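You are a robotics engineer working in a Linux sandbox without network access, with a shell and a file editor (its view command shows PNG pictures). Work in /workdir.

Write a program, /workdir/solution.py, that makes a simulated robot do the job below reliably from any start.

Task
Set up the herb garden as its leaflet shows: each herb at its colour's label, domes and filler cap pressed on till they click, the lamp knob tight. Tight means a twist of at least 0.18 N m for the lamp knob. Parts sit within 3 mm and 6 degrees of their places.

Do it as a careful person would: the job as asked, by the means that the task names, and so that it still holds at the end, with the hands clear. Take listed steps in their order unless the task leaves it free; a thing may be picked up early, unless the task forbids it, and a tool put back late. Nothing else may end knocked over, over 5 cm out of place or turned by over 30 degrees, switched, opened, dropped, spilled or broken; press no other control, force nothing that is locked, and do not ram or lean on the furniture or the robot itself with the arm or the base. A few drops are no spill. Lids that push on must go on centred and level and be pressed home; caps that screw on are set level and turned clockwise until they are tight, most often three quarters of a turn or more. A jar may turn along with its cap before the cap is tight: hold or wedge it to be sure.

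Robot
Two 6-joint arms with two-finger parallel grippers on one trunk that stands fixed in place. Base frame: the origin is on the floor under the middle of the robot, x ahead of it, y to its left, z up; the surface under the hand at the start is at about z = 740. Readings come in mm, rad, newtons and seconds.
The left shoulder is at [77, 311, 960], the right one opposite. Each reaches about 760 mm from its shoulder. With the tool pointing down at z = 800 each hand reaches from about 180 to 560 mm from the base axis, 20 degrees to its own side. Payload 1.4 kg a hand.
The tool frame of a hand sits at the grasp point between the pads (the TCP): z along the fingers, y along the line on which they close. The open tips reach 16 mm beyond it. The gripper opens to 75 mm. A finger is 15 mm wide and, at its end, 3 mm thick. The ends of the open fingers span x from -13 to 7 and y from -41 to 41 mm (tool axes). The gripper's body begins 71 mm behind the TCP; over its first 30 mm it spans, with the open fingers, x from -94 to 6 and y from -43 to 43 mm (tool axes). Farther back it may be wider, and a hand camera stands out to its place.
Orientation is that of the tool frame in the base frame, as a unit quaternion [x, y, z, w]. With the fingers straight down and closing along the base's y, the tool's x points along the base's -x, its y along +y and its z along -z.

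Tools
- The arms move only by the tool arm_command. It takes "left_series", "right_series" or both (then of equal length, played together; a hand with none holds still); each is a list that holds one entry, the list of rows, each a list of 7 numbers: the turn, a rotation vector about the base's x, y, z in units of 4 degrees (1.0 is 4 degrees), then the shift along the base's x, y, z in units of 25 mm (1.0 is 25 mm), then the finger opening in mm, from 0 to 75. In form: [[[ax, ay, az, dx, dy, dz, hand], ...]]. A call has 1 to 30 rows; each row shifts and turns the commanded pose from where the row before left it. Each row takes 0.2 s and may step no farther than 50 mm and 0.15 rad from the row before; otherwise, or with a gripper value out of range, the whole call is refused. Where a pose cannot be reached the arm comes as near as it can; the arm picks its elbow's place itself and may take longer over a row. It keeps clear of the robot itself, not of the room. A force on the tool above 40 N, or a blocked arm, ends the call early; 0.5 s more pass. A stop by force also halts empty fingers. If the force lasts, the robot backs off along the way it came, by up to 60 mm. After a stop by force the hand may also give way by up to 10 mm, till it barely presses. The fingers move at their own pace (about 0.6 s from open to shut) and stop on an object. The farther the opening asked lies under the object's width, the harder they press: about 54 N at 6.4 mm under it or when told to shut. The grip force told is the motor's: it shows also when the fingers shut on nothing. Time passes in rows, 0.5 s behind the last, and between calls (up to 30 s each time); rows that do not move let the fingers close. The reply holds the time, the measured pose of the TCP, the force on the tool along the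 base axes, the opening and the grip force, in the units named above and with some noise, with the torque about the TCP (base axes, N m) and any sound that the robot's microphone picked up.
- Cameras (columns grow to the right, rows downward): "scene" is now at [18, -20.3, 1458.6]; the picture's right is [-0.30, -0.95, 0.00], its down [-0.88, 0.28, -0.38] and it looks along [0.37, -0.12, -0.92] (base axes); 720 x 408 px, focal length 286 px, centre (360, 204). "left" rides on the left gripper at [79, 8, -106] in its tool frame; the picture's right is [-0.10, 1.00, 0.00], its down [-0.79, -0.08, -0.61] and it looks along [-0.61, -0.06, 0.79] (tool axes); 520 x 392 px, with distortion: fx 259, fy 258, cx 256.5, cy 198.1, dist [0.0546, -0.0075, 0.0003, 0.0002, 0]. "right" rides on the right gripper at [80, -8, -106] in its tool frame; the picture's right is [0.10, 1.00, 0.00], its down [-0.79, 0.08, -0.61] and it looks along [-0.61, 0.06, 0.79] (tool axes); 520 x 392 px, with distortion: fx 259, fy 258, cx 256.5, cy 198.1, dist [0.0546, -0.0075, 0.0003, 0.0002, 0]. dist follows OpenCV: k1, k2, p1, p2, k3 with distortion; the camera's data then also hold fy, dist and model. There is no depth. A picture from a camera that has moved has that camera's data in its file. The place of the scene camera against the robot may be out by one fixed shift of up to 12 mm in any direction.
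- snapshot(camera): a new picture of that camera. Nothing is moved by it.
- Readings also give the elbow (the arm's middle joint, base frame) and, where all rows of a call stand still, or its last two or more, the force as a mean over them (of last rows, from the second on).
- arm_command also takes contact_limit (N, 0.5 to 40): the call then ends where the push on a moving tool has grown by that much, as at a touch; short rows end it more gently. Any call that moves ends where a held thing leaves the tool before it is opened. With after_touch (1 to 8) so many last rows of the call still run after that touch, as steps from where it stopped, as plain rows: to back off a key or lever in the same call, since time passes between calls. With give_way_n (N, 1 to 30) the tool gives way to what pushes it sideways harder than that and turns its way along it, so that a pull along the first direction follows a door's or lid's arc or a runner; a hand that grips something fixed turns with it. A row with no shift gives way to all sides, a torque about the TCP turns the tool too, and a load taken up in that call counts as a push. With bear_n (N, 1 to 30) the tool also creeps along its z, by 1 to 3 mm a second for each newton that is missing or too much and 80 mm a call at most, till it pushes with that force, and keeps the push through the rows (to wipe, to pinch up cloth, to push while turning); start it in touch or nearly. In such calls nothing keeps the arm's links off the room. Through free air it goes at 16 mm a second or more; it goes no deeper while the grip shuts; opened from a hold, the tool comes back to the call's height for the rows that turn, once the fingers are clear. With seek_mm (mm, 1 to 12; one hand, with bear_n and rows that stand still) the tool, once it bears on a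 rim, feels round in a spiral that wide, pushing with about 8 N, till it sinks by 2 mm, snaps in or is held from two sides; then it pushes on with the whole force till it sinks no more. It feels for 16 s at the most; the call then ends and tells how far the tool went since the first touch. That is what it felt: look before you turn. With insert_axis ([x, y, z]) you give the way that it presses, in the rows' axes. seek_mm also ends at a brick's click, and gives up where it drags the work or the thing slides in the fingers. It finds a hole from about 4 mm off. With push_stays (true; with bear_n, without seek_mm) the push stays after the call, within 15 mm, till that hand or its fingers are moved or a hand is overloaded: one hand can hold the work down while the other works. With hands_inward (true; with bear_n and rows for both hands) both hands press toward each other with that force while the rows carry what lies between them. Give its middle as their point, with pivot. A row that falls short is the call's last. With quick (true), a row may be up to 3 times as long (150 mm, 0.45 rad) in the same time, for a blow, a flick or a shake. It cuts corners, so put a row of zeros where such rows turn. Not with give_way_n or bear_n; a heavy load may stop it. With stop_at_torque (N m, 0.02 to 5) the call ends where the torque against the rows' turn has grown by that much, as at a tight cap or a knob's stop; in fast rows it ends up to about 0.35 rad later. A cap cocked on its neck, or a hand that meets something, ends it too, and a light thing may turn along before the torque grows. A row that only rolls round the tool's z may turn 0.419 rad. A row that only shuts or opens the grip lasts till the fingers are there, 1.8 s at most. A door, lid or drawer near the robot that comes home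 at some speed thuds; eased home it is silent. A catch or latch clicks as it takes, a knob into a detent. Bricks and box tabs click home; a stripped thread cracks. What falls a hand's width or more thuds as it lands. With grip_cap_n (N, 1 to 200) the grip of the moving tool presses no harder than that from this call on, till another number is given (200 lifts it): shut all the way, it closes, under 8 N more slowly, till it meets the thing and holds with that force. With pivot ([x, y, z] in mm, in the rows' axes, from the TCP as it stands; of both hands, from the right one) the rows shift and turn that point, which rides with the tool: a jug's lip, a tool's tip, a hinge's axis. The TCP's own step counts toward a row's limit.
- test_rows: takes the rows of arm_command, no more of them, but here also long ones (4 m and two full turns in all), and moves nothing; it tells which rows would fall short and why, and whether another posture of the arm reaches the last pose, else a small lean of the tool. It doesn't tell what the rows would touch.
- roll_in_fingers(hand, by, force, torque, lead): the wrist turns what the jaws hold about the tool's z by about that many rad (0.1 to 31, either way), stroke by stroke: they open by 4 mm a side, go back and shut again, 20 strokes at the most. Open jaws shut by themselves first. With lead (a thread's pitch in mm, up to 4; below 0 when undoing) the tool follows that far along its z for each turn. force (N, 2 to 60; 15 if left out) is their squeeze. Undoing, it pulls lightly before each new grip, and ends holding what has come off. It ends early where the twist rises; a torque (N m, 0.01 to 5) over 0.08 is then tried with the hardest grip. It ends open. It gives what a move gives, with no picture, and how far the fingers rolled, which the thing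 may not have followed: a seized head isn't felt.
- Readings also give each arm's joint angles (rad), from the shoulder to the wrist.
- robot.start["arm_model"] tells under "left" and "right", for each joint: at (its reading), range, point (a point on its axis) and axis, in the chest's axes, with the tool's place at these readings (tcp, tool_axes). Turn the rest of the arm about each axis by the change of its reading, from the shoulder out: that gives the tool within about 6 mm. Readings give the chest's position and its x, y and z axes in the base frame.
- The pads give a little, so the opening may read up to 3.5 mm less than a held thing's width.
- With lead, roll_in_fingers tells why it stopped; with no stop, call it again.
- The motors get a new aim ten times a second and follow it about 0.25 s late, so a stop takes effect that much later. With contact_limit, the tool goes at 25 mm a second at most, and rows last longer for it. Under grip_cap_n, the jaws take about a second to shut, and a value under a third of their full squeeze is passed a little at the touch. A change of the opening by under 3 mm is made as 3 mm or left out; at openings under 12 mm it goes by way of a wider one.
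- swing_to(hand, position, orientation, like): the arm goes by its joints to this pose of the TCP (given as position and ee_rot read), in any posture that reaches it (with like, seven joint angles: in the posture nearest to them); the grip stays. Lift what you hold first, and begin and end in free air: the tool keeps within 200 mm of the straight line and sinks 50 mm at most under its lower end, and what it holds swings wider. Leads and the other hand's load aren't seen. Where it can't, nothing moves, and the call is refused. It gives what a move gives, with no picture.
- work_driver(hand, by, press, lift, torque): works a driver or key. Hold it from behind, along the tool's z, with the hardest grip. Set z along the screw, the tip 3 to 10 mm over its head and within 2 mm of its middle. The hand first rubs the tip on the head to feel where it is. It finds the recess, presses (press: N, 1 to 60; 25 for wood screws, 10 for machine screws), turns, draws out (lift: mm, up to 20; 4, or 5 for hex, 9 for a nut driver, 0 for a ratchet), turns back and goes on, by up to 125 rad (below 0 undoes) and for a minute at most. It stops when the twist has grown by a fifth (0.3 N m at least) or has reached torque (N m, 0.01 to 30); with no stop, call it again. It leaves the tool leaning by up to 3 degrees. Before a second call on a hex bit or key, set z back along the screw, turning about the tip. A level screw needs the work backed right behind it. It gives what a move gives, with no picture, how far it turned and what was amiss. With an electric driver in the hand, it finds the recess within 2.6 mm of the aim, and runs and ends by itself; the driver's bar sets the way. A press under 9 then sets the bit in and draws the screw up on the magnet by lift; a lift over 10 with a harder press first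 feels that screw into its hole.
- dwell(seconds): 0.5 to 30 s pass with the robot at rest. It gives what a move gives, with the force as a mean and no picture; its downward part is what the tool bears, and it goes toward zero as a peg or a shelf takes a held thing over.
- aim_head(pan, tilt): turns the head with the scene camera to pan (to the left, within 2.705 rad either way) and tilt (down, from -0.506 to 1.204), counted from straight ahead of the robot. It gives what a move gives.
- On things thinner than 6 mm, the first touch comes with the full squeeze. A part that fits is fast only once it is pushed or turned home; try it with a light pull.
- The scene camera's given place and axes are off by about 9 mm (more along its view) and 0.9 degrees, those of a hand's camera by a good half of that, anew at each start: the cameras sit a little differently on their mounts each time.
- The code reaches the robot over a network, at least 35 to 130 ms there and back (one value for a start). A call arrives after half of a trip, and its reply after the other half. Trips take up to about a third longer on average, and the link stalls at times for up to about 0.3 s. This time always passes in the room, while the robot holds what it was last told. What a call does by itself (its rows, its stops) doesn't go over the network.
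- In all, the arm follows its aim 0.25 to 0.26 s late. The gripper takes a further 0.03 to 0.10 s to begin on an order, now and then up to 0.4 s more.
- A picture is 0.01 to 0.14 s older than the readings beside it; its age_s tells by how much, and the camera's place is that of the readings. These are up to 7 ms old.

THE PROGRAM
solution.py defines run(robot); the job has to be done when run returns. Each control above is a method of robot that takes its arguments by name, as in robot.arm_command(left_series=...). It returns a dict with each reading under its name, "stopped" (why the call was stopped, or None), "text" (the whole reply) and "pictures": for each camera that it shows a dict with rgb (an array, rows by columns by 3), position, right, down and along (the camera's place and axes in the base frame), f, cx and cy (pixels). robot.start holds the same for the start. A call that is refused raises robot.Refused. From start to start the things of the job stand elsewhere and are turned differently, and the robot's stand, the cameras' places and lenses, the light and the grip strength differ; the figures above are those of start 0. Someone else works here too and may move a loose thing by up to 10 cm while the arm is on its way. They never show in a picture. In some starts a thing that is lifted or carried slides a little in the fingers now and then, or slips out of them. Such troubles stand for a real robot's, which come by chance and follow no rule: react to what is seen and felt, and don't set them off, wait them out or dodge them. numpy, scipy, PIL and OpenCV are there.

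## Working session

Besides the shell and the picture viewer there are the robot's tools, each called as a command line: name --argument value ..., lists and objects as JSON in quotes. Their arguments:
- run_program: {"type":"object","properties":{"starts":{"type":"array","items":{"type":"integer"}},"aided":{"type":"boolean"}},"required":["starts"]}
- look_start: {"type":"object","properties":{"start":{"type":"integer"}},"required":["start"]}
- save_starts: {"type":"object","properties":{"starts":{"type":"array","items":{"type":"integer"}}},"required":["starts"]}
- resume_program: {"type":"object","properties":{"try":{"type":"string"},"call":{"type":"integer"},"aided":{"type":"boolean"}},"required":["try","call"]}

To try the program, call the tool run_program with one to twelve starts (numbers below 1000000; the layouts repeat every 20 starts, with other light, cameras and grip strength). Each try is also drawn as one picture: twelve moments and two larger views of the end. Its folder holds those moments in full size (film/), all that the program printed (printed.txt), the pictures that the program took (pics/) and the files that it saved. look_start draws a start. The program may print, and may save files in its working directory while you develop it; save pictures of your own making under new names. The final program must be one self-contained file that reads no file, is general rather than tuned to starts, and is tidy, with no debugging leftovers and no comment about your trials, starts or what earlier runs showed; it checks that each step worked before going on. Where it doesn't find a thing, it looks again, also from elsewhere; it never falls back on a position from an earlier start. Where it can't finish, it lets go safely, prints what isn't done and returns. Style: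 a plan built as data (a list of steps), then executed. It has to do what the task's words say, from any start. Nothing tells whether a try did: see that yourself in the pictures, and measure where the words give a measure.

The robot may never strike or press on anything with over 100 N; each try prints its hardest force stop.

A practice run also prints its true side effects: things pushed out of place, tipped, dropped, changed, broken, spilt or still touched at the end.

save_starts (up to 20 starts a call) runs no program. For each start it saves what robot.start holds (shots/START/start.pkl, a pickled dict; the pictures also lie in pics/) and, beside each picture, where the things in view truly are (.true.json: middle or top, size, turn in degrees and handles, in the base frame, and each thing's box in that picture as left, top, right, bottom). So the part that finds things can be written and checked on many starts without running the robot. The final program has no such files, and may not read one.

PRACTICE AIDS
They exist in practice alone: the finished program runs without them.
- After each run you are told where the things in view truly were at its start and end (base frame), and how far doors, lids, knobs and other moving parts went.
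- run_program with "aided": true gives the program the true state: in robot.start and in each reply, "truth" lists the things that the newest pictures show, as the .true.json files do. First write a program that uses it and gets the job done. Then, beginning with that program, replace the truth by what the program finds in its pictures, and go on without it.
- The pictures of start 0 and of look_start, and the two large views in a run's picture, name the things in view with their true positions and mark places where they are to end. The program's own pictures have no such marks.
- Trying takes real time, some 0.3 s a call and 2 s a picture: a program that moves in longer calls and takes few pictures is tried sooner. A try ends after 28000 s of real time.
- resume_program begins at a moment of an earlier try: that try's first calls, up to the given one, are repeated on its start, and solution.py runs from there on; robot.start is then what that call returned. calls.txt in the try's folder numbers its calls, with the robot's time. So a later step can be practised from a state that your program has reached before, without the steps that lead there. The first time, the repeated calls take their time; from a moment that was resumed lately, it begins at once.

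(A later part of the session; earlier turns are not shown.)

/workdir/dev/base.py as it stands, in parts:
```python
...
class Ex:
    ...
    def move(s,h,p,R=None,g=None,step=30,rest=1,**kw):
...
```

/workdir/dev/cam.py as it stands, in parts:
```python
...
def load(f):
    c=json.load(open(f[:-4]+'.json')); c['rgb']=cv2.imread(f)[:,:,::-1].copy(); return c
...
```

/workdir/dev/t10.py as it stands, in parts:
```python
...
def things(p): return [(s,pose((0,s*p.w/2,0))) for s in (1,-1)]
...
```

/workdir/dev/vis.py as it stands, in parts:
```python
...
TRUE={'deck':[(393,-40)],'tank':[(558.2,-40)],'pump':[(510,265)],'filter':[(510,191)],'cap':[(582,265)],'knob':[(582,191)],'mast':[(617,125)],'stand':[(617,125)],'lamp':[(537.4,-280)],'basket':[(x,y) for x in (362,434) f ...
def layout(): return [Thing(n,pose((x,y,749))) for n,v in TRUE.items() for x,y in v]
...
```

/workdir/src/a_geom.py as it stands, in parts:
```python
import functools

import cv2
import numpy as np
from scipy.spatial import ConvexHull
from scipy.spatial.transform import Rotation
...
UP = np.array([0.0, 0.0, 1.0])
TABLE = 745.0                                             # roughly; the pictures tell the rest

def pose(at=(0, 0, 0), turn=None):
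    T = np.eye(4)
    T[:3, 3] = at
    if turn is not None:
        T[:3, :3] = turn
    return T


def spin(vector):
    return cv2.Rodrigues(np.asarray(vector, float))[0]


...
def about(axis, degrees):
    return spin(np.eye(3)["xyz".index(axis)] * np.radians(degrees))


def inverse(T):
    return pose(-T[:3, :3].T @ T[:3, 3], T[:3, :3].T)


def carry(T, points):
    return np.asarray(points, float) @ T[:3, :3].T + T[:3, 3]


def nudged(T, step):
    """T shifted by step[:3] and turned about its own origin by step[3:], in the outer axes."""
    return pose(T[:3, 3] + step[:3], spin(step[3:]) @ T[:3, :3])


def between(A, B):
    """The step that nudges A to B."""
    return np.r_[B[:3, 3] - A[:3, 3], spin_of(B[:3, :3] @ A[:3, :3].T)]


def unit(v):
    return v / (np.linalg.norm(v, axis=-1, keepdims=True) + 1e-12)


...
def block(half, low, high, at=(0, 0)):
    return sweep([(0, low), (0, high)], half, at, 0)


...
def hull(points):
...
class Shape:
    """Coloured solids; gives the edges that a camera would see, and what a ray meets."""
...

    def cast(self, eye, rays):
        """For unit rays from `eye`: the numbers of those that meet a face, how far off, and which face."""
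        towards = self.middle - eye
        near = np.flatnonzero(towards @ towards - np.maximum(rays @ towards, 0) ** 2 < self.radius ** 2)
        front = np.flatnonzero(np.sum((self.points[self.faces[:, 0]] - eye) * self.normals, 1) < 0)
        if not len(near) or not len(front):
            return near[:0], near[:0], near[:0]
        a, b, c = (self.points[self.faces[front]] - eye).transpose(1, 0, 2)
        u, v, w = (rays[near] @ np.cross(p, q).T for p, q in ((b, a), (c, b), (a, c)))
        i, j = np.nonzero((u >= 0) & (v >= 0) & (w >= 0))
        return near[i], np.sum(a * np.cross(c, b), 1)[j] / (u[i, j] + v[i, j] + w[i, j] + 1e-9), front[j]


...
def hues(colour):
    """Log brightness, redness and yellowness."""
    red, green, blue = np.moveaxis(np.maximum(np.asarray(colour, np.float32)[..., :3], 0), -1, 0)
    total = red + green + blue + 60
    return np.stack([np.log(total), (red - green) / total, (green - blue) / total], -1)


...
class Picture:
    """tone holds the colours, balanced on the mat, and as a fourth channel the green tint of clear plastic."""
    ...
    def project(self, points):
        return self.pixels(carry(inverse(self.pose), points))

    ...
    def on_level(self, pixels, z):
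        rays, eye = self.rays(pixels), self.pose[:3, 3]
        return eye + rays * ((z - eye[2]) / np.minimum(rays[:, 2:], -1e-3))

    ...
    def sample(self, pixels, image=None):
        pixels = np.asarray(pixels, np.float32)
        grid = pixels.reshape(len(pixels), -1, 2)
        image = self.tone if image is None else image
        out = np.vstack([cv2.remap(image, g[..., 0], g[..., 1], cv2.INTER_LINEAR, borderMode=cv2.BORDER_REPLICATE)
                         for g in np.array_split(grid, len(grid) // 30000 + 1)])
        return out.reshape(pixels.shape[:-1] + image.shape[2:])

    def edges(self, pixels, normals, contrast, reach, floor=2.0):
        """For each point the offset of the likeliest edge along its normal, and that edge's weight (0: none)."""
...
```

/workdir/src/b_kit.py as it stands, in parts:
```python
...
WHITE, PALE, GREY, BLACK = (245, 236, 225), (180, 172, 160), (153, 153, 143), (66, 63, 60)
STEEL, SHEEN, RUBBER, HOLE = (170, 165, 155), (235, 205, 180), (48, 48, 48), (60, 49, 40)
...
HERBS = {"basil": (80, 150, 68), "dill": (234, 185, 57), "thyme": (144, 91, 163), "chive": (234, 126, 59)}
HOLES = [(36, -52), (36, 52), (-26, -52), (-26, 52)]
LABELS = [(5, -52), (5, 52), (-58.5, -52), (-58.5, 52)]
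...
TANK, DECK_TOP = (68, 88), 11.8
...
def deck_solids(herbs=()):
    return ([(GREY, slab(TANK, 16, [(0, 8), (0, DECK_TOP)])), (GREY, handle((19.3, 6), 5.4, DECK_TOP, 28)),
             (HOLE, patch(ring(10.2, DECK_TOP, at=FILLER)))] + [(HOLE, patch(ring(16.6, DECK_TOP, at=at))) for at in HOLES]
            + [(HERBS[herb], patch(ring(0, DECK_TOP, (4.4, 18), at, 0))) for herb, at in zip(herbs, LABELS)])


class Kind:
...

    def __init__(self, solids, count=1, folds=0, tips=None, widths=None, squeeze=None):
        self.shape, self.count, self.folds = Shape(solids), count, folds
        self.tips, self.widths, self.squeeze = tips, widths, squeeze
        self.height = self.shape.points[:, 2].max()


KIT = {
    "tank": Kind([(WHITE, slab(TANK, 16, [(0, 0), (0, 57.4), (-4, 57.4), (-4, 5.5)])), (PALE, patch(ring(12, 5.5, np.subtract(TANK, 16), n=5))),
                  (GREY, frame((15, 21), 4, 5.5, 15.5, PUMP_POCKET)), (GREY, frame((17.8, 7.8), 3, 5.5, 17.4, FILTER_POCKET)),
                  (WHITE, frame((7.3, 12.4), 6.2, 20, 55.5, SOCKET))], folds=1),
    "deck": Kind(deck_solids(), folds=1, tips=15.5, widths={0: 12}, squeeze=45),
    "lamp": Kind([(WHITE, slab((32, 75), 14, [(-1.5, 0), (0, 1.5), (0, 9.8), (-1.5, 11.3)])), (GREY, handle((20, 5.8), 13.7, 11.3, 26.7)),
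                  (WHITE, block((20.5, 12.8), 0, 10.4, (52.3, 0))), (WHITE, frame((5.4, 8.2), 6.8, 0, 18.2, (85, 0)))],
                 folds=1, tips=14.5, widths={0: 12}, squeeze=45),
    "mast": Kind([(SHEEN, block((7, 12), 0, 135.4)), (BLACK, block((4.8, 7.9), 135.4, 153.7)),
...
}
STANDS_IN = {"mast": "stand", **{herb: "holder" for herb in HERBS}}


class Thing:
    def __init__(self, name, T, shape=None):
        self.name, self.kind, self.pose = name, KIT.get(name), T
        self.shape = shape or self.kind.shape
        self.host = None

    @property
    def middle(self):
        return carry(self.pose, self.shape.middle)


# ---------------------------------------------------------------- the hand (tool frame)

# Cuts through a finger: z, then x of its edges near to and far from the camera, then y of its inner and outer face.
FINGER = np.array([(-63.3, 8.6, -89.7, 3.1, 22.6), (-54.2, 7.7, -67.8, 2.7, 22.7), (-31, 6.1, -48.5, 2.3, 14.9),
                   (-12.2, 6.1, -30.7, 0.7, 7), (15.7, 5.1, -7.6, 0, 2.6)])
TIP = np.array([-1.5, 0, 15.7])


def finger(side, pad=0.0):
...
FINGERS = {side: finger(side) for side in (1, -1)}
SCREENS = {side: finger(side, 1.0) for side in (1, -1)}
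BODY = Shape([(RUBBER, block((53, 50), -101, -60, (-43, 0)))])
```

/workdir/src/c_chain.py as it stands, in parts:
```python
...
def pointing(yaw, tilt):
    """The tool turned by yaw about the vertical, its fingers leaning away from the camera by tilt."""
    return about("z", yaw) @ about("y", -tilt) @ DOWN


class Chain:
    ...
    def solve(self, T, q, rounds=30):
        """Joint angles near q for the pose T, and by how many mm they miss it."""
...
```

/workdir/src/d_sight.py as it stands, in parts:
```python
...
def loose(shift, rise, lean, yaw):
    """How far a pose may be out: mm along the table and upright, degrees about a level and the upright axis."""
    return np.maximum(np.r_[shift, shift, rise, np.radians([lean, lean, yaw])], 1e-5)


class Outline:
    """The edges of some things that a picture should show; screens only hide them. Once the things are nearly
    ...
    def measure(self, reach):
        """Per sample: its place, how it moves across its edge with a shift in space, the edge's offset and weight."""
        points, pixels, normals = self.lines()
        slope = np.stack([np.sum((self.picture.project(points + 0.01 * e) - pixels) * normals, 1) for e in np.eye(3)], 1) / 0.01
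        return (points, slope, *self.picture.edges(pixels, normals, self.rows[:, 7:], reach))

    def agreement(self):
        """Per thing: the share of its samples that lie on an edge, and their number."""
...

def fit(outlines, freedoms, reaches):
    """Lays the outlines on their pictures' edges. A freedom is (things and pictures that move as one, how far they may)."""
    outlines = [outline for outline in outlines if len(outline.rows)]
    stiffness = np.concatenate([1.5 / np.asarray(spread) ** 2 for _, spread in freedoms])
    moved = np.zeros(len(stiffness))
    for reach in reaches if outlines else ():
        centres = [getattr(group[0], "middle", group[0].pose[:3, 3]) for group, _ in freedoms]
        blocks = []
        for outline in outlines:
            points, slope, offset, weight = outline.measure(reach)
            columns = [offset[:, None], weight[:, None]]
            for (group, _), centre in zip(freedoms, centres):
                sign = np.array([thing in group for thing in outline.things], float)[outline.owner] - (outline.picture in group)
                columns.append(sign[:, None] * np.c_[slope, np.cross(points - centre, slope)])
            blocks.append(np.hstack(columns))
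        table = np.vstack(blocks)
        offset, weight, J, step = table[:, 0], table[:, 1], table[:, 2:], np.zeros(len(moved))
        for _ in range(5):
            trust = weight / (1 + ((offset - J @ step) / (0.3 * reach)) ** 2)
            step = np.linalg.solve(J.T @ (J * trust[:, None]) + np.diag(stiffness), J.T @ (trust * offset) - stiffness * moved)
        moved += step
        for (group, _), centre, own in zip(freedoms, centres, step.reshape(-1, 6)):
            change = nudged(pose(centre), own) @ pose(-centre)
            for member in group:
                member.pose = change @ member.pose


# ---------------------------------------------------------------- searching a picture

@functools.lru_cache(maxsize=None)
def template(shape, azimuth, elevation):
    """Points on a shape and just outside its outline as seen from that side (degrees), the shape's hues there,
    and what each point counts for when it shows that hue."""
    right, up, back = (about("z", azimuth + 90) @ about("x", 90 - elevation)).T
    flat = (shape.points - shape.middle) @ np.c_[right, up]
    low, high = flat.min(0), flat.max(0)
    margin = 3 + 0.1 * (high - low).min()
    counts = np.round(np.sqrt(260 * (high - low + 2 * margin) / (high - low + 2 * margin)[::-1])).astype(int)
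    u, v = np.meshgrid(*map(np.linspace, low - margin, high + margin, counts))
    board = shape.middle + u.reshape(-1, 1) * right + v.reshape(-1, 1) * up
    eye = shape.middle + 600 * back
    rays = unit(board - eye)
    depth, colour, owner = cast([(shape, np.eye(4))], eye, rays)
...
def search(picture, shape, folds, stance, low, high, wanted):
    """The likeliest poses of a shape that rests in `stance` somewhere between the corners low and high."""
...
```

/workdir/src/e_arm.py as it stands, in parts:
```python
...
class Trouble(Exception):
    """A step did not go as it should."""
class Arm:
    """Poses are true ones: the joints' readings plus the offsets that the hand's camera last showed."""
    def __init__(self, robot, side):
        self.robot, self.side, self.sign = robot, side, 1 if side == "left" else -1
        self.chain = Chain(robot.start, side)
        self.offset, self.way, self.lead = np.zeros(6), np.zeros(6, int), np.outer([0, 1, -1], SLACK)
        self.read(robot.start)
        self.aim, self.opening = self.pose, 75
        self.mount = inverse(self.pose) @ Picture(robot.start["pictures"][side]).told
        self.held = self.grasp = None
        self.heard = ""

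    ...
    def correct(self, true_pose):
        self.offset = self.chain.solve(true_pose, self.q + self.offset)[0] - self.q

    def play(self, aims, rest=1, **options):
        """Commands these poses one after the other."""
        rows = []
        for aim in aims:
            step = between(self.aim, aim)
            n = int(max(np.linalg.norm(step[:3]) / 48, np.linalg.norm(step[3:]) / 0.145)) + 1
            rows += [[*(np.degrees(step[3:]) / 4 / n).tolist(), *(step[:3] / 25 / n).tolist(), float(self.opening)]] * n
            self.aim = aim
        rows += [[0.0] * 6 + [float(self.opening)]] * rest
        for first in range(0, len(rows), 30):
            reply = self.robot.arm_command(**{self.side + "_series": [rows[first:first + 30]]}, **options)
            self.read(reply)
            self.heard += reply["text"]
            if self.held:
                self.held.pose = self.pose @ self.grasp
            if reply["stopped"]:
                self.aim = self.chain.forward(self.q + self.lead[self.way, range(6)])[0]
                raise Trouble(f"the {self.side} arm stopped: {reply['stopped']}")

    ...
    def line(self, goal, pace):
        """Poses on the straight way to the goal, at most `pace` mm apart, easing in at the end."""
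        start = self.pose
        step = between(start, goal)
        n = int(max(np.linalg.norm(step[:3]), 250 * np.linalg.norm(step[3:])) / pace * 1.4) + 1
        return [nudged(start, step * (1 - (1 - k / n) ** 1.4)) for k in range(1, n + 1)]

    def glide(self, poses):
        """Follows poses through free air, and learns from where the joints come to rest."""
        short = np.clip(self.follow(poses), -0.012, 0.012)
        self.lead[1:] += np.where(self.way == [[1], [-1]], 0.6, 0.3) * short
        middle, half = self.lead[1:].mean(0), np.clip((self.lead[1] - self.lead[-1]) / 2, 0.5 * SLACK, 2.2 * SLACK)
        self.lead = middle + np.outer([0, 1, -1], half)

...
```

```bash
cd /workdir; python - <<'E'
p='src/d_sight.py'; s=open(p).read()
s=s.replace('''    return np.maximum(np.r_[shift, shift, rise, np.radians([lean, lean, yaw])], 1e-5)
''','''    return np.diag(np.r_[shift, shift, rise, np.radians([lean, lean, yaw])])
''')
a=s.index('def fit('); b=s.index('# ---------------------------------------------------------------- searching')
s=s[:a]+'''def move(group, change):
    for member in group:
        member.pose = change @ member.pose


def fit(outlines, freedoms, reaches):
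    """Lays the outlines on their pictures' edges. A freedom is (things and pictures that move as one, how far they may)."""
    outlines = [outline for outline in outlines if len(outline.rows)]
    moved = np.zeros(6 * len(freedoms))
    for reach in reaches if outlines else ():
        centres = [getattr(group[0], "middle", group[0].pose[:3, 3]) for group, _ in freedoms]
        blocks = []
        for outline in outlines:
            points, slope, offset, weight = outline.measure(reach)
            columns = [offset[:, None], weight[:, None]]
            for (group, spread), centre in zip(freedoms, centres):
                sign = np.array([thing in group for thing in outline.things], float)[outline.owner] - (outline.picture in group)
                columns.append(sign[:, None] * np.c_[slope, np.cross(points - centre, slope)] @ spread)
            blocks.append(np.hstack(columns))
        table = np.vstack(blocks)
        offset, weight, J, step = table[:, 0], table[:, 1], table[:, 2:], np.zeros(len(moved))
        for _ in range(5):
            trust = weight / (1 + ((offset - J @ step) / (0.3 * reach)) ** 2)
            step = np.linalg.solve(J.T @ (J * trust[:, None]) + 1.5 * np.eye(len(moved)), J.T @ (trust * offset) - 1.5 * moved)
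        moved += step
        for (group, spread), centre, own in zip(freedoms, centres, step.reshape(-1, 6)):
            move(group, nudged(pose(centre), spread @ own) @ pose(-centre))


'''+s[b:]
open(p,'w').write(s)

p='src/b_kit.py'; s=open(p).read()
a=s.index('STANDS_IN ='); b=s.index('# ---------------------------------------------------------------- the hand')
s=s[:a]+'''STANDS_IN = {"mast": "stand", **{herb: "holder" for herb in HERBS}}


class Thing:
    """Something in the room. host is the tank once the thing is built onto it."""

    def __init__(self, name, T, shape=None):
        self.name, self.kind, self.pose = name, KIT.get(name), T
        self.shape = shape or self.kind.shape
        self.host = None

    @property
    def middle(self):
        return carry(self.pose, self.shape.middle)

    def covers(self, other):
        """Whether the other's middle lies over this thing's ground plan."""
        plan = carry(self.pose, self.shape.points)[:, :2].astype(np.float32)
        return cv2.pointPolygonTest(cv2.convexHull(plan), other.middle[:2].tolist(), True) > -6


'''+s[b:]
s=s.replace('''        self.shape, self.count, self.folds = Shape(solids), count, folds
''','''        self.solids, self.shape, self.count, self.folds = solids, Shape(solids), count, folds
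''')
a=s.index('BODY = ')
s=s[:a]+'''BODY = Shape([(RUBBER, block((53, 50), -101, -60, (-43, 0))), (RUBBER, block((45, 42), -190, -101, (-44, 0)))])
CAMERA = Shape([(RUBBER, hull([(x + dx, y, z + dz) for x, z, r in ((82, -109, 17), (5, -170, 10))
                               for dx in (-r, r) for dz in (-r, r) for y in (-r - 8, r + 8)]))])
'''
open(p,'w').write(s)

p='src/a_geom.py'; s=open(p).read()
s=s.replace('''    def cast(self, eye, rays):
''','''    @functools.lru_cache(maxsize=None)
    def skin(self, spacing):
        """Points all over the faces, about so far apart."""
        found = []
        for a, b, c in self.points[self.faces]:
            n = int(np.linalg.norm([b - a, c - b, a - c], axis=1).max() / spacing * 2) + 1
            i, j = np.nonzero(np.add.outer(range(n + 1), range(n + 1)) <= n)
            found.append(a + np.outer(i / n, b - a) + np.outer(j / n, c - a))
        found = np.vstack([self.points] + found)
        return found[np.unique(np.round(found / spacing), axis=0, return_index=True)[1]]

    def cast(self, eye, rays):
''')
s=s.replace('''def unit(v):''','''def yaw_of(T):
    return np.degrees(np.arctan2(-T[0, 1], T[1, 1]))


def lean_of(T):
    return np.degrees(np.arccos(np.clip(T[2, 2], -1, 1)))


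def raised(T, height):
    return pose(height * UP) @ T


def unit(v):''')
open(p,'w').write(s)
E
cat > src/f_bench.py <<'E'
from d_sight import *
from e_arm import *

# ---------------------------------------------------------------- what stands where

REGION = np.array([(300.0, -420), (690, 420)])
HEAD_VIEWS = [(0, 0.95), (0.35, 1.15), (-0.35, 1.15)]
HAND_VIEWS = [((350, 200, 245), 12, 0), ((380, 230, 175), 8, 75), ((470, 220, 200), 15, 30)]
PARKED = (300, 370, 275)


class Bench:
    """The things on the table, kept up from pictures."""

    def __init__(self, robot):
        self.robot, self.things, self.level = robot, [], TABLE
        self.arms = [Arm(robot, side) for side in ("left", "right")]
        self.herbs = self.scene = None

    def named(self, name):
        return [thing for thing in self.things if thing.name == name]

    def group(self, thing):
        """The thing and all that is built onto it."""
        return [thing] + [other for other in self.things if other.host is thing]

    def standing(self):
        return [thing for thing in self.things if all(thing is not arm.held for arm in self.arms)]

    def snap(self, camera):
        return Picture(self.robot.snapshot(camera=camera)["pictures"][camera])

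    def spot(self, arm, place, tilt=0):
        """The tool's pose at a place given for the left hand, as a height over the table."""
        return pose(np.multiply(place, (1, arm.sign, 1)) + self.level * UP, pointing(0, tilt))

    def find(self, picture, name, region, known, screens=(), wanted=1):
        """Things of this name in the picture that aren't among the known ones, the clearest first."""
        kind, rated = KIT[name], []
        looks = [kind.shape] + [MAST_IN_STAND] * (name == "mast")
        for shape in looks:
            for score, T in search(picture, shape, kind.folds, pose(self.level * UP), *region, wanted + 1):
                thing = Thing(name, T, shape)
                if score < 0.2 or any(other.covers(thing) for other in known if other.kind.count):
                    continue
                for reaches in ((5, 3), (2, 2)):
                    outline = Outline(picture, [thing], screens)
                    fit([outline], [([thing], loose(4, 0, 0, 8 * bool(kind.folds)))], reaches)
                share, count = outline.agreement()[thing]
                rated.append((score + share * count / (count + 4), Thing(name, thing.pose)))
        found = []
        for merit, thing in sorted(rated, key=lambda pair: -pair[0]):
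            if merit > 0.9 and len(found) < wanted and not any(other.covers(thing) for other in found):
                found.append(thing)
        return found

    def lacking(self):
        return [name for name, kind in KIT.items() if len(self.named(name)) < kind.count]

    def gather(self, picture, screens=()):
        """Adds the parts that are still lacking."""
        for name in self.lacking():
            found = self.find(picture, name, REGION, self.things, screens, KIT[name].count - len(self.named(name)))
            self.things += found + [Thing(STANDS_IN[name], thing.pose) for thing in found if name in STANDS_IN]

    def register(self, picture, riders, things, reach):
        """Sets a camera, and what rides with it, right by the things that it shows."""
        shift, roll = Outline(picture, things, riders).shift(reach, np.arange(-(reach // 8), reach // 8 + 1) * 2.5)
        turn = about("z", roll) @ spin([shift[1] / 290, -shift[0] / 290, 0])
        move([picture, *riders], picture.pose @ pose(turn=turn) @ inverse(picture.pose))
        fit([Outline(picture, things, riders)], [([picture, *riders], loose(0.3, 0.3, 0.1, 0.1) * reach)], (8, 6, 4, 3)[reach < 12:])

    def calibrate(self, arm, views):
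        """Finds how the camera sits on the hand, from the fingers in these (picture, opening)."""
        pictures = [picture for picture, _ in views]

        def outlines():
            return [Outline(picture, [Thing("finger", pose((0, side * width / 2, 0)), FINGERS[side]) for side in (1, -1)],
                            [Thing("hand", np.eye(4), BODY)]) for picture, width in views]

        for picture in pictures:
            picture.pose = arm.mount
        shift = outlines()[0].shift(24)[0]
        move(pictures, pose(arm.mount[:3, :2] @ shift * -120 / pictures[0].focal[0]))
        for reaches in ((8, 6, 5, 4), (3, 2, 2)):
            fit(outlines(), [(pictures, loose(4, 4, 0.4, 0.4))], reaches)
        arm.mount = pictures[0].pose

    def survey(self):
        """Finds all the parts, and how the hands' cameras sit."""
        for arm in self.arms:
            arm.glide(arm.line(self.spot(arm, PARKED), 35))
        for pan, tilt in HEAD_VIEWS:
            self.robot.aim_head(pan=pan, tilt=tilt)
            self.scene = self.snap("scene")
            if self.things:
                self.register(self.scene, [], self.things, 8)
            self.gather(self.scene)
            if not self.lacking():
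                break
        if len(self.things) < 3:
            raise Trouble("the kit is not to be seen")
        views = [(None, self.scene, [], None)]
        for arm in self.arms:
            taken = []
            for place, tilt, opening in HAND_VIEWS:
                arm.opening = opening
                arm.glide(arm.line(self.spot(arm, place, tilt), 35))
                arm.fingers(opening)
                taken.append((self.snap(arm.side), arm.width, arm.pose))
            arm.glide(arm.line(self.spot(arm, PARKED), 35))
            self.calibrate(arm, [view[:2] for view in taken])
            for picture, width, read in taken:
                picture.pose, hand = read @ arm.mount, hand_parts(read, width)
                self.register(picture, hand, self.things, 32)
                self.gather(picture, hand)
                views.append((arm, picture, hand, read))
        for reaches in ((5, 4, 3), (3, 2, 2)):
            outlines = [Outline(picture, self.things, hand, True) for _, picture, hand, _ in views]
            fit(outlines, [([picture, *hand], loose(5, 5, 2, 2)) for _, picture, hand, _ in views]
                + [([thing], loose(3, 0, 0, 3 * bool(thing.kind.folds))) for thing in self.things], reaches)
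        shift = np.mean([between(picture.pose @ inverse(arm.mount), read)[:3] for arm, picture, _, read in views[1:]], 0)
        move(self.things + [picture for _, picture, _, _ in views], pose(shift))
        self.level += shift[2]
        if self.lacking():
            raise Trouble("not found: " + ", ".join(self.lacking()))
        self.read_labels(self.scene)

    def read_labels(self, picture):
        """Which herb belongs in which hole."""
        deck, = self.named("deck")
        spots = np.array([(x + dx, y + dy, DECK_TOP) for x, y in LABELS for dx in (-2, 0, 2) for dy in range(-15, 16, 3)])
        seen = hues(picture.sample(picture.project(carry(deck.pose, spots)))).reshape(len(LABELS), -1, 3)[..., 1:].mean(1)
        seen = unit(seen - hues(GREY)[1:])
        self.herbs = max(itertools.permutations(HERBS),
                         key=lambda order: np.sum(seen * unit(hues([HERBS[herb] for herb in order])[:, 1:] - hues(GREY)[1:])))
        deck.shape = Shape(deck_solids(self.herbs))
E
python - <<'E'
p='/workdir/src/b_kit.py'; s=open(p).read()
s=s.replace('''HERBS}}


class Thing''','''HERBS}}
MAST_IN_STAND = Shape(KIT["mast"].solids + KIT["stand"].solids)


class Thing''')
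s+='''

def hand_parts(tool, width):
    """What of a hand hides things from its camera."""
    return [Thing("finger", tool @ pose((0, side * width / 2, 0)), SCREENS[side]) for side in (1, -1)] + [Thing("hand", tool, BODY)]


def hand_points(width):
    """Points all over a hand that is open so wide."""
    return np.vstack([FINGERS[side].skin(5) + (0, side * width / 2, 0) for side in (1, -1)] + [BODY.skin(12), CAMERA.skin(10)])
'''
open(p,'w').write(s)
p='/workdir/src/a_geom.py'; s=open(p).read()
s=s.replace("import functools\n","import functools\nimport itertools\n")
open(p,'w').write(s)
E
cat > dev/t19.py <<'E'
from vis import *
from f_bench import *
TRUE['knob']=[(582,195)]
print(len(hand_points(30)))
class R: 
    def __init__(s,st): s.start=st
for s in map(int,sys.argv[1:]):
    st=pickle.load(open(f'/workdir/shots/{s}/start.pkl','rb')); B=Bench(R(st))
    L=pickle.load(open(f'/workdir/runs/010_start{s}/log.pkl','rb')); t0=time.time()
    Q=[Picture(L[i][2]) for i in (0,1,2,3,5,6,7)]; E=[L[i] for i in (1,2,3,5,6,7)]
    B.robot.aim_head=lambda **k:None
    Arm.glide=lambda *a:None
    def fingers(a,o):
        e=E.pop(0); a.q=a.chain.solve(e[3][0],a.q)[0]; a.width=e[3][2]
    Arm.fingers=fingers; B.snap=lambda c:Q.pop(0) if c!='scene' or len(Q)==7 else Picture(L[0][2])
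    g=B.gather
    def gather(p,sc=()):
        g(p,sc); print(B.lacking(),end=' ')
    B.gather=gather
    B.survey()
    D=np.array([t.pose[:2,3]-min(TRUE[t.name],key=lambda q:np.hypot(*(q-t.pose[:2,3]))) for t in B.things])
    print(s,'level %.1f'%B.level,D.mean(0),D.std(0),np.abs(D-D.mean(0)).max(0),B.herbs,[round(yaw_of(t.pose)) for t in B.things if t.kind.folds],'%.0fs'%(time.time()-t0))
E
cd dev; export OMP_NUM_THREADS=1; python t19.py 0 3 10 11 12
```

```text
1889
[] [] [] [] [] [] [] 0 level 746.0 [ 2.49 -0.96] [0.61 0.32] [1.78 0.81] ('dill', 'basil', 'chive', 'thyme') [0, 0, 0, -9, -1, -180, -1] 18s
[] [] [] [] [] [] [] 3 level 748.0 [ 3.   -1.87] [1.64 0.69] [3.88 1.26] ('dill', 'basil', 'chive', 'thyme') [0, 0, 0, 172, 178, 0, 179] 17s
[] [] [] [] [] [] [] 10 level 749.2 [ 1.38 -3.04] [0.61 0.54] [1.26 1.58] ('dill', 'basil', 'chive', 'thyme') [0, 0, 0, -8, -3, 2, -1] 17s
[] [] [] [] [] [] [] 11 level 746.9 [ 2.77 -3.99] [1.  0.4] [3.06 0.93] ('dill', 'basil', 'chive', 'thyme') [0, 0, 0, -8, -2, 0, -1] 16s
[] [] [] [] [] [] [] 12 level 747.5 [1.09 2.  ] [1.02 0.75] [2.49 1.67] ('dill', 'basil', 'chive', 'thyme') [0, 0, 0, 173, 180, 0, 180] 18s
```

```bash
cd /workdir; cat >> src/f_bench.py <<'E'

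    def nudge(self, picture, thing, screens):
        """Tries whether a thing has only been shifted a little."""
        group, was = self.group(thing), thing.pose
        others = [other for other in self.standing() if other not in group] + screens
        middle = picture.project(thing.middle)
        shift = Outline(picture, group, others).shift(16)[0]
        move(group, pose(picture.on_level(middle + shift, thing.middle[2])[0] - thing.middle))
        for reaches in ((6, 4), (3, 2)):
            outline = Outline(picture, group, others, True)
            fit([outline], [(group, loose(3, 0, 0, 4 * bool(thing.kind.folds)))], reaches)
        if share_of(outline.agreement(), group)[0] > 0.6:
            return True
        move(group, was @ inverse(thing.pose))
        return False

    def find_again(self, picture, thing, screens, span=130):
        """Looks for a thing that isn't where it was."""
        group = self.group(thing)
        others = [other for other in self.standing() if other not in group]
        region = np.clip(thing.pose[:2, 3] + [[-span], [span]], *REGION)
        for found in self.find(picture, thing.name, region, others, screens):
            half_turns = round((yaw_of(found.pose) - yaw_of(thing.pose)) / 180) * (thing.kind.folds == 2)
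            move(group, found.pose @ pose(turn=about("z", 180 * half_turns)) @ inverse(thing.pose))
            return True
        return False

    def look(self, arm, focus=None, placed=None):
        """Sets the arm, what it holds and the thing in focus right by a picture from the hand; a part just placed
        may lie any way. Tells how well each thing shows, and at how many points."""
        picture, held = self.snap(arm.side), [arm.held] if arm.held else []
        picture.pose, hand, things = arm.pose @ arm.mount, hand_parts(arm.pose, arm.width), self.standing()
        far = np.linalg.norm(between(arm.looked, arm.pose) * np.repeat([1, 300], 3)) > 50
        self.register(picture, hand + held, things, 20 if far else 6)
        shares = Outline(picture, things, hand + held, True).agreement()
        for thing in things:
            share, count = share_of(shares, self.group(thing))
            suspect = share < 0.5 and count > 8 if thing is focus else share < 0.2 and count > 30
            if suspect and thing.kind.count and not thing.host and thing is not placed:
                if not self.nudge(picture, thing, hand + held):
                    self.find_again(picture, thing, hand + held)
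        freedoms = [([picture, *hand, *held], loose(1.5, 1.5, 0.5, 0.5))]
        if focus:
            freedoms.append((self.group(focus), loose(1.5, 0, 0, 1.5 * bool(focus.kind.folds))))
        if placed:
            freedoms.append(([placed], loose(1.5, 2, 2, 2 * bool(placed.kind.folds))))
        if held:
            freedoms.append((held, np.kron(np.eye(2), arm.pose[:3, :3]) @ SLIDE))
        for reaches in ((5, 4, 3), (2, 2))[not (placed or held):]:
            outline = Outline(picture, things + held, hand, True)
            fit([outline], freedoms, reaches)
        arm.correct(picture.pose @ inverse(arm.mount))
        if held:
            arm.grasp = inverse(arm.pose) @ arm.held.pose
        self.outline = outline
        return outline.agreement()
E
python - <<'E'
p='/workdir/src/f_bench.py'; s=open(p).read()
s=s.replace('''PARKED = (300, 370, 275)
''','''PARKED = (300, 370, 275)
SLIDE = np.diag([1, 0.3, 1, *np.radians([0.3, 1.5, 0.3])])     # how a part may shift in the fingers (tool axes)


def share_of(shares, things):
    """How well some things show together, and at how many points."""
    share, count = np.transpose([shares[thing] for thing in things])
    return share @ count / max(count.sum(), 1), count.sum()
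''')
open(p,'w').write(s)
p='/workdir/src/e_arm.py'; s=open(p).read()
s=s.replace("self.aim, self.opening = self.pose, 75","self.aim, self.looked, self.opening = self.pose, self.pose, 75")
s=s.replace('''[0] - self.q

    def play''','''[0] - self.q
        self.looked = true_pose

    def reaches(self, poses, spare=0):
        """Which of these poses are in reach, with so many mm to spare."""
        poses = np.array(poses)
        poses[..., :2, 3] += spare * unit(poses[..., :2, 3] - self.chain.points[0, :2])
        q, miss = self.chain.solve(poses, self.chain.rest)
        return (miss < 0.5) & np.all((q > self.chain.low + 0.005 * spare) & (q < self.chain.high - 0.005 * spare), -1)

    def leaning(self, poses):
        """The poses, leant back toward the shoulder as far as it takes to reach them."""
        leans = np.radians(np.arange(0, 36, 3))
        axes = [np.cross(np.r_[unit(T[:2, 3] - self.chain.points[0, :2]), 0], UP) for T in poses]
        tries = np.array([[nudged(T, np.r_[0, 0, 0, lean * axis]) for lean in leans] for T, axis in zip(poses, axes)])
        least = self.reaches(tries.reshape(-1, 4, 4), 4).reshape(len(poses), -1).argmax(1)
        eased = np.max(least - np.abs(np.subtract.outer(range(len(poses)), range(len(poses)))), 1)
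        return list(tries[np.arange(len(poses)), eased])

    def play''')
open(p,'w').write(s)
E
cat > src/g_way.py <<'E'
from f_bench import *

# ---------------------------------------------------------------- keeping clear

class Relief:
    """How high things stand over the bench, each widened by some margins. Round the kit other things may stand."""
    CELL, CORNER, CELLS, MARGINS = 2.0, np.array([120.0, -560]), (360, 560), np.array([0, 2, 4, 6, 10, 16])

    def __init__(self, bench, without=()):
        x, y = np.indices(self.CELLS) * self.CELL + self.CORNER[:, None, None]
        low, high = bench.extent
        aside = np.clip(2 * (np.maximum(y - high[1], low[1] - y) - 25), 0, 110)
        height = (bench.level + np.where(x > high[0] + 50, 290, aside)).astype(np.float32)
        tops = []
        for thing in bench.things:
            if thing not in without:
                upward = thing.shape.normals @ thing.pose[2, :3] > 0.2
                tops += list(carry(thing.pose, thing.shape.points)[thing.shape.faces[upward]])
        built = np.zeros_like(height)
        for face in sorted(tops, key=lambda face: face[:, 2].max()):
            cells = np.round((face[:, :2] - self.CORNER) / self.CELL).astype(np.int32)
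            cv2.fillConvexPoly(built, cells[:, ::-1].copy(), float(face[:, 2].max()))
        discs = [cv2.getStructuringElement(cv2.MORPH_ELLIPSE, (margin + 1, margin + 1)) for margin in self.MARGINS]
        self.heights = np.dstack([cv2.dilate(np.maximum(height, built), disc) for disc in discs])

    def under(self, poses, points):
        """The height of each point at each pose, and the widened heights under it."""
        poses = np.asarray(poses, np.float32)
        at = points.astype(np.float32) @ poses[:, :3, :3].swapaxes(1, 2) + poses[:, None, :3, 3]
        cells = np.clip(np.round((at[..., :2] - self.CORNER) / self.CELL).astype(int), 0, np.subtract(self.CELLS, 1))
        return at[..., 2], self.heights[cells[..., 0], cells[..., 1]]

    def room(self, poses, points):
        """How many mm the points keep clear at each pose. What lies just under the lowest of them is harmless."""
        z, heights = self.under(poses, points)
        heights -= 8 * (heights < z.min(1)[:, None, None])
        return np.minimum(z[..., None] - heights, self.MARGINS).max(2).min(1)

    def lift(self, poses, points):
        """How much higher each pose has to be to keep well clear."""
        z, heights = self.under(poses, points)
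        return np.maximum((heights[..., -1] - z).max(1) + self.MARGINS[-1], 0)


def travel(bench, arm, goal):
    """Up, over all that is in the way, and down to the goal."""
    points = hand_points(max(arm.width, arm.opening))
    if arm.held:
        points = np.r_[points, carry(arm.grasp, arm.held.shape.skin(8))]
    start, relief = arm.pose, Relief(bench, [arm.held])
    step = between(start, goal)
    shares = np.linspace(0, 1, int(max(np.linalg.norm(step[:2]), 200 * np.linalg.norm(step[3:])) / 10) + 2)
    way = [nudged(start, step * share) for share in shares]
    z = np.array([T[2, 3] for T in way])
    safe = maximum_filter1d(z + relief.lift(way, points) - step[2] * shares, 5) + step[2] * shares
    safe = np.minimum(np.maximum.accumulate(safe), np.maximum.accumulate(safe[::-1])[::-1])
    corners = [start] + [raised(T, height) for T, height in zip(way, safe - z)] + [goal]
    steps = np.array([between(a, b) for a, b in zip(corners, corners[1:])])
    length = np.r_[0, np.cumsum(np.linalg.norm(steps * [1, 1, 1.5, 250, 250, 250], axis=1) + 1e-6)]
    n = int(length[-1] / (20 if arm.held else 28) * 1.25) + 2
    time = np.arange(1, n + 1) / n
    marks = np.interp(length[-1] * (time - 0.1 * np.sin(2 * np.pi * time)), length, np.arange(len(length)) - 1e-9)
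    arm.glide(arm.leaning([nudged(corners[int(mark)], steps[int(mark)] * (mark - int(mark))) for mark in marks]))


def park(bench, arm):
    if np.linalg.norm(between(arm.pose, bench.spot(arm, PARKED))[:3]) > 60:
        travel(bench, arm, bench.spot(arm, PARKED))


# ---------------------------------------------------------------- choosing a grasp

TILTS, YAWS = np.arange(0, 46, 3), np.arange(-90, 91, 15)
PAD = np.array([-2.0, 0, 10])


def gripping(tips, yaw, tilt):
    """The tool in a part's frame: the pads on its upright axis, the fingertips down to that height."""
    turn = pointing(yaw, tilt)
    lowest = min((turn @ (x, 0, TIP[2]))[2] for x in FINGER[-1, 1:3])
    return pose([*-(turn @ PAD)[:2], tips - lowest], turn)


def strain(arm, relief, tools, width, lift):
    """What speaks against each of these poses: being out of reach, or close to things."""
    tools = np.array(tools)
    cost, good = np.full(len(tools), np.inf), arm.reaches(tools, 12) & arm.reaches(raised(tools, lift), 6)
    if good.any():
        room = relief.room(tools[good], hand_points(width))
        facing = np.degrees(np.arctan2(*(tools[good, :2, 3] - arm.chain.points[0, :2]).T[::-1]))
        twist = np.abs((np.array([yaw_of(T) for T in tools[good]]) - facing / 2 + 180) % 360 - 180)
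        cost[good] = np.where(room > 1, 60 / np.maximum(room, 1) + 0.04 * twist, np.inf)
    return cost


def choose_grasp(bench, thing, goal, rise):
    """The arm, the tool's pose on the thing, the thing's width there, and the goal turned as suits a round thing."""
    kind, relief, best = thing.kind, Relief(bench, [thing]), (np.inf,)
    holds = [(yaw, kind.widths[0]) for yaw in YAWS - yaw_of(thing.pose)]
    if kind.folds:
        holds = [(yaw + half, width) for yaw, width in kind.widths.items() for half in (0, 180)]
    turned = goal if kind.folds else pose(goal[:3, 3], thing.pose[:3, :3])
    for arm in bench.arms:
        taking, leaving = np.zeros((2, len(holds), len(TILTS)))
        tools = np.array([[pose((kind.hold, 0, 0)) @ gripping(kind.tips, yaw, tilt) for tilt in TILTS] for yaw, _ in holds])
        for k, (_, width) in enumerate(holds):
            taking[k] = strain(arm, relief, thing.pose @ tools[k], width + 16, 40)
            leaving[k] = strain(arm, relief, turned @ tools[k], width + 8, rise)
        cost = taking[:, None] + leaving + 0.25 * np.abs(TILTS - 8)
        if kind.folds:
            cost[~np.eye(len(holds), dtype=bool)] = np.inf
        i, j, k = np.unravel_index(cost.argmin(), cost.shape)
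        if cost[i, j, k] < best[0]:
            best = (cost[i, j, k], arm, tools[i, k], holds[i][1], turned @ pose(turn=about("z", holds[j][0] - holds[i][0])))
    if best[0] == np.inf:
        raise Trouble(f"no hand can bring the {thing.name} to its place")
    return best[1:]
E
python - <<'E'
p='/workdir/src/a_geom.py'; s=open(p).read()
s=s.replace("from scipy.spatial import ConvexHull","from scipy.ndimage import maximum_filter1d\nfrom scipy.spatial import ConvexHull")
open(p,'w').write(s)
p='/workdir/src/b_kit.py'; s=open(p).read()
s=s.replace("widths=None, squeeze=None):","widths=None, squeeze=None, hold=0):").replace("self.tips, self.widths, self.squeeze = tips, widths, squeeze","self.tips, self.widths, self.squeeze, self.hold = tips, widths, squeeze, hold")
s=s.replace("tips=15.5, widths={0: 12}, squeeze=45)","tips=15, widths={0: 12}, squeeze=50, hold=3)").replace("tips=14.5, widths={0: 12}, squeeze=45)","tips=14.5, widths={0: 12}, squeeze=50, hold=13.7)")
open(p,'w').write(s)
p='/workdir/src/f_bench.py'; s=open(p).read()
s=s.replace("self.herbs = self.scene = None","self.herbs = self.scene = self.extent = None")
s=s.replace('''        self.level += shift[2]
''','''        self.level += shift[2]
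        points = np.vstack([carry(thing.pose, thing.shape.points) for thing in self.things])
        self.extent = np.array([points.min(0), points.max(0)])[:, :2]
''')
open(p,'w').write(s)
E
cat > dev/t20.py <<'E'
from vis import *
from g_way import *
TRUE['knob']=[(582,195)]
class R: 
    def __init__(s,st): s.start=st
B=Bench(R(pickle.load(open('/workdir/shots/0/start.pkl','rb')))); B.things=layout(); B.level=749
pts=np.vstack([carry(t.pose,t.shape.points) for t in B.things]); B.extent=np.array([pts.min(0),pts.max(0)])[:,:2]
tank,=B.named('tank')
def go(t,goal,rise):
    t0=time.time()
    try:
        arm,tool,w,g=choose_grasp(B,t,goal,rise)
    except Trouble as e: print(e); t.pose=goal; return
    r=Relief(B,[t]); a,b=t.pose@tool,g@tool
    print(t.name,arm.side,'tilt %.0f yaw %.0f -> %.0f w %.0f'%(180-lean_of(a),yaw_of(a),yaw_of(b),w),'room',r.room([a],hand_points(w+16)),r.room([b],hand_points(w+8)),'%.1fs'%(time.time()-t0)); t.pose=g
tank.pose=pose((393,-40,749)); d,=B.named('deck'); d.pose=pose((393,-40,749))
T=tank.pose; tank.pose=pose((558,-40,749)); d2=pose((570,-40,749)); tank.pose=pose((393,-40,600)); go(d,d2,30); tank.pose=T
S=lambda *a:T@pose(a)
go(B.named('filter')[0],S(0,-24,5.5),30); go(B.named('pump')[0],S(0,22,5.5),30); go(d,S(0,0,49.4),30); go(B.named('cap')[0],S(-44,0,55.2),30)
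for t,h in zip(B.named('basket'),HOLES): go(t,S(*h,23.1),50)
for n,h in zip(('dill','basil','chive','thyme'),HOLES): go(B.named(n)[0],S(*h,26.1),60)
for t,h in zip(B.named('dome'),HOLES): go(t,S(*h,61.2),40)
go(B.named('mast')[0],S(84.7,0,25),45); go(B.named('lamp')[0],S(0,0,160.4),45); go(B.named('knob')[0],S(84.7,0,178.6),25)
E
cd dev; export OMP_NUM_THREADS=1; python t20.py
```

```text
deck right tilt 24 yaw -0 -> -0 w 12 room [16.] [16.] 0.2s
filter left tilt 9 yaw -0 -> -0 w 14 room [16.] [14.1] 0.3s
pump left tilt 9 yaw -0 -> -0 w 40 room [16.] [6.] 0.3s
deck right tilt 24 yaw -0 -> -0 w 12 room [16.] [16.] 0.2s
cap left tilt 12 yaw -0 -> -0 w 26 room [16.] [11.48] 0.8s
basket left tilt 18 yaw -15 -> -30 w 41 room [16.] [10.38] 0.7s
basket left tilt 9 yaw -0 -> -15 w 41 room [16.] [10.38] 0.7s
basket left tilt 9 yaw -15 -> -30 w 41 room [16.] [10.] 0.8s
basket left tilt 9 yaw -0 -> -15 w 41 room [16.] [10.] 0.7s
dill right tilt 18 yaw 45 -> 15 w 24 room [16.] [11.6] 0.8s
basil left tilt 9 yaw -15 -> -15 w 24 room [16.] [11.6] 0.9s
chive left tilt 12 yaw -75 -> -30 w 24 room [16.] [11.6] 0.9s
thyme left tilt 9 yaw -15 -> -15 w 24 room [16.] [11.6] 0.7s
dome right tilt 9 yaw 15 -> 15 w 45 room [16.] [10.] 0.8s
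dome right tilt 9 yaw -0 -> 15 w 45 room [16.] [10.] 0.8s
dome right tilt 9 yaw -0 -> 15 w 45 room [16.] [10.] 0.8s
dome right tilt 9 yaw -0 -> 30 w 45 room [16.] [10.] 0.7s
mast left tilt 30 yaw -0 -> -0 w 24 room [16.] [16.] 0.3s
lamp right tilt 12 yaw -0 -> -0 w 12 room [16.] [16.] 0.2s
knob left tilt 27 yaw -0 -> -30 w 24 room [13.5] [10.] 1.0s
```

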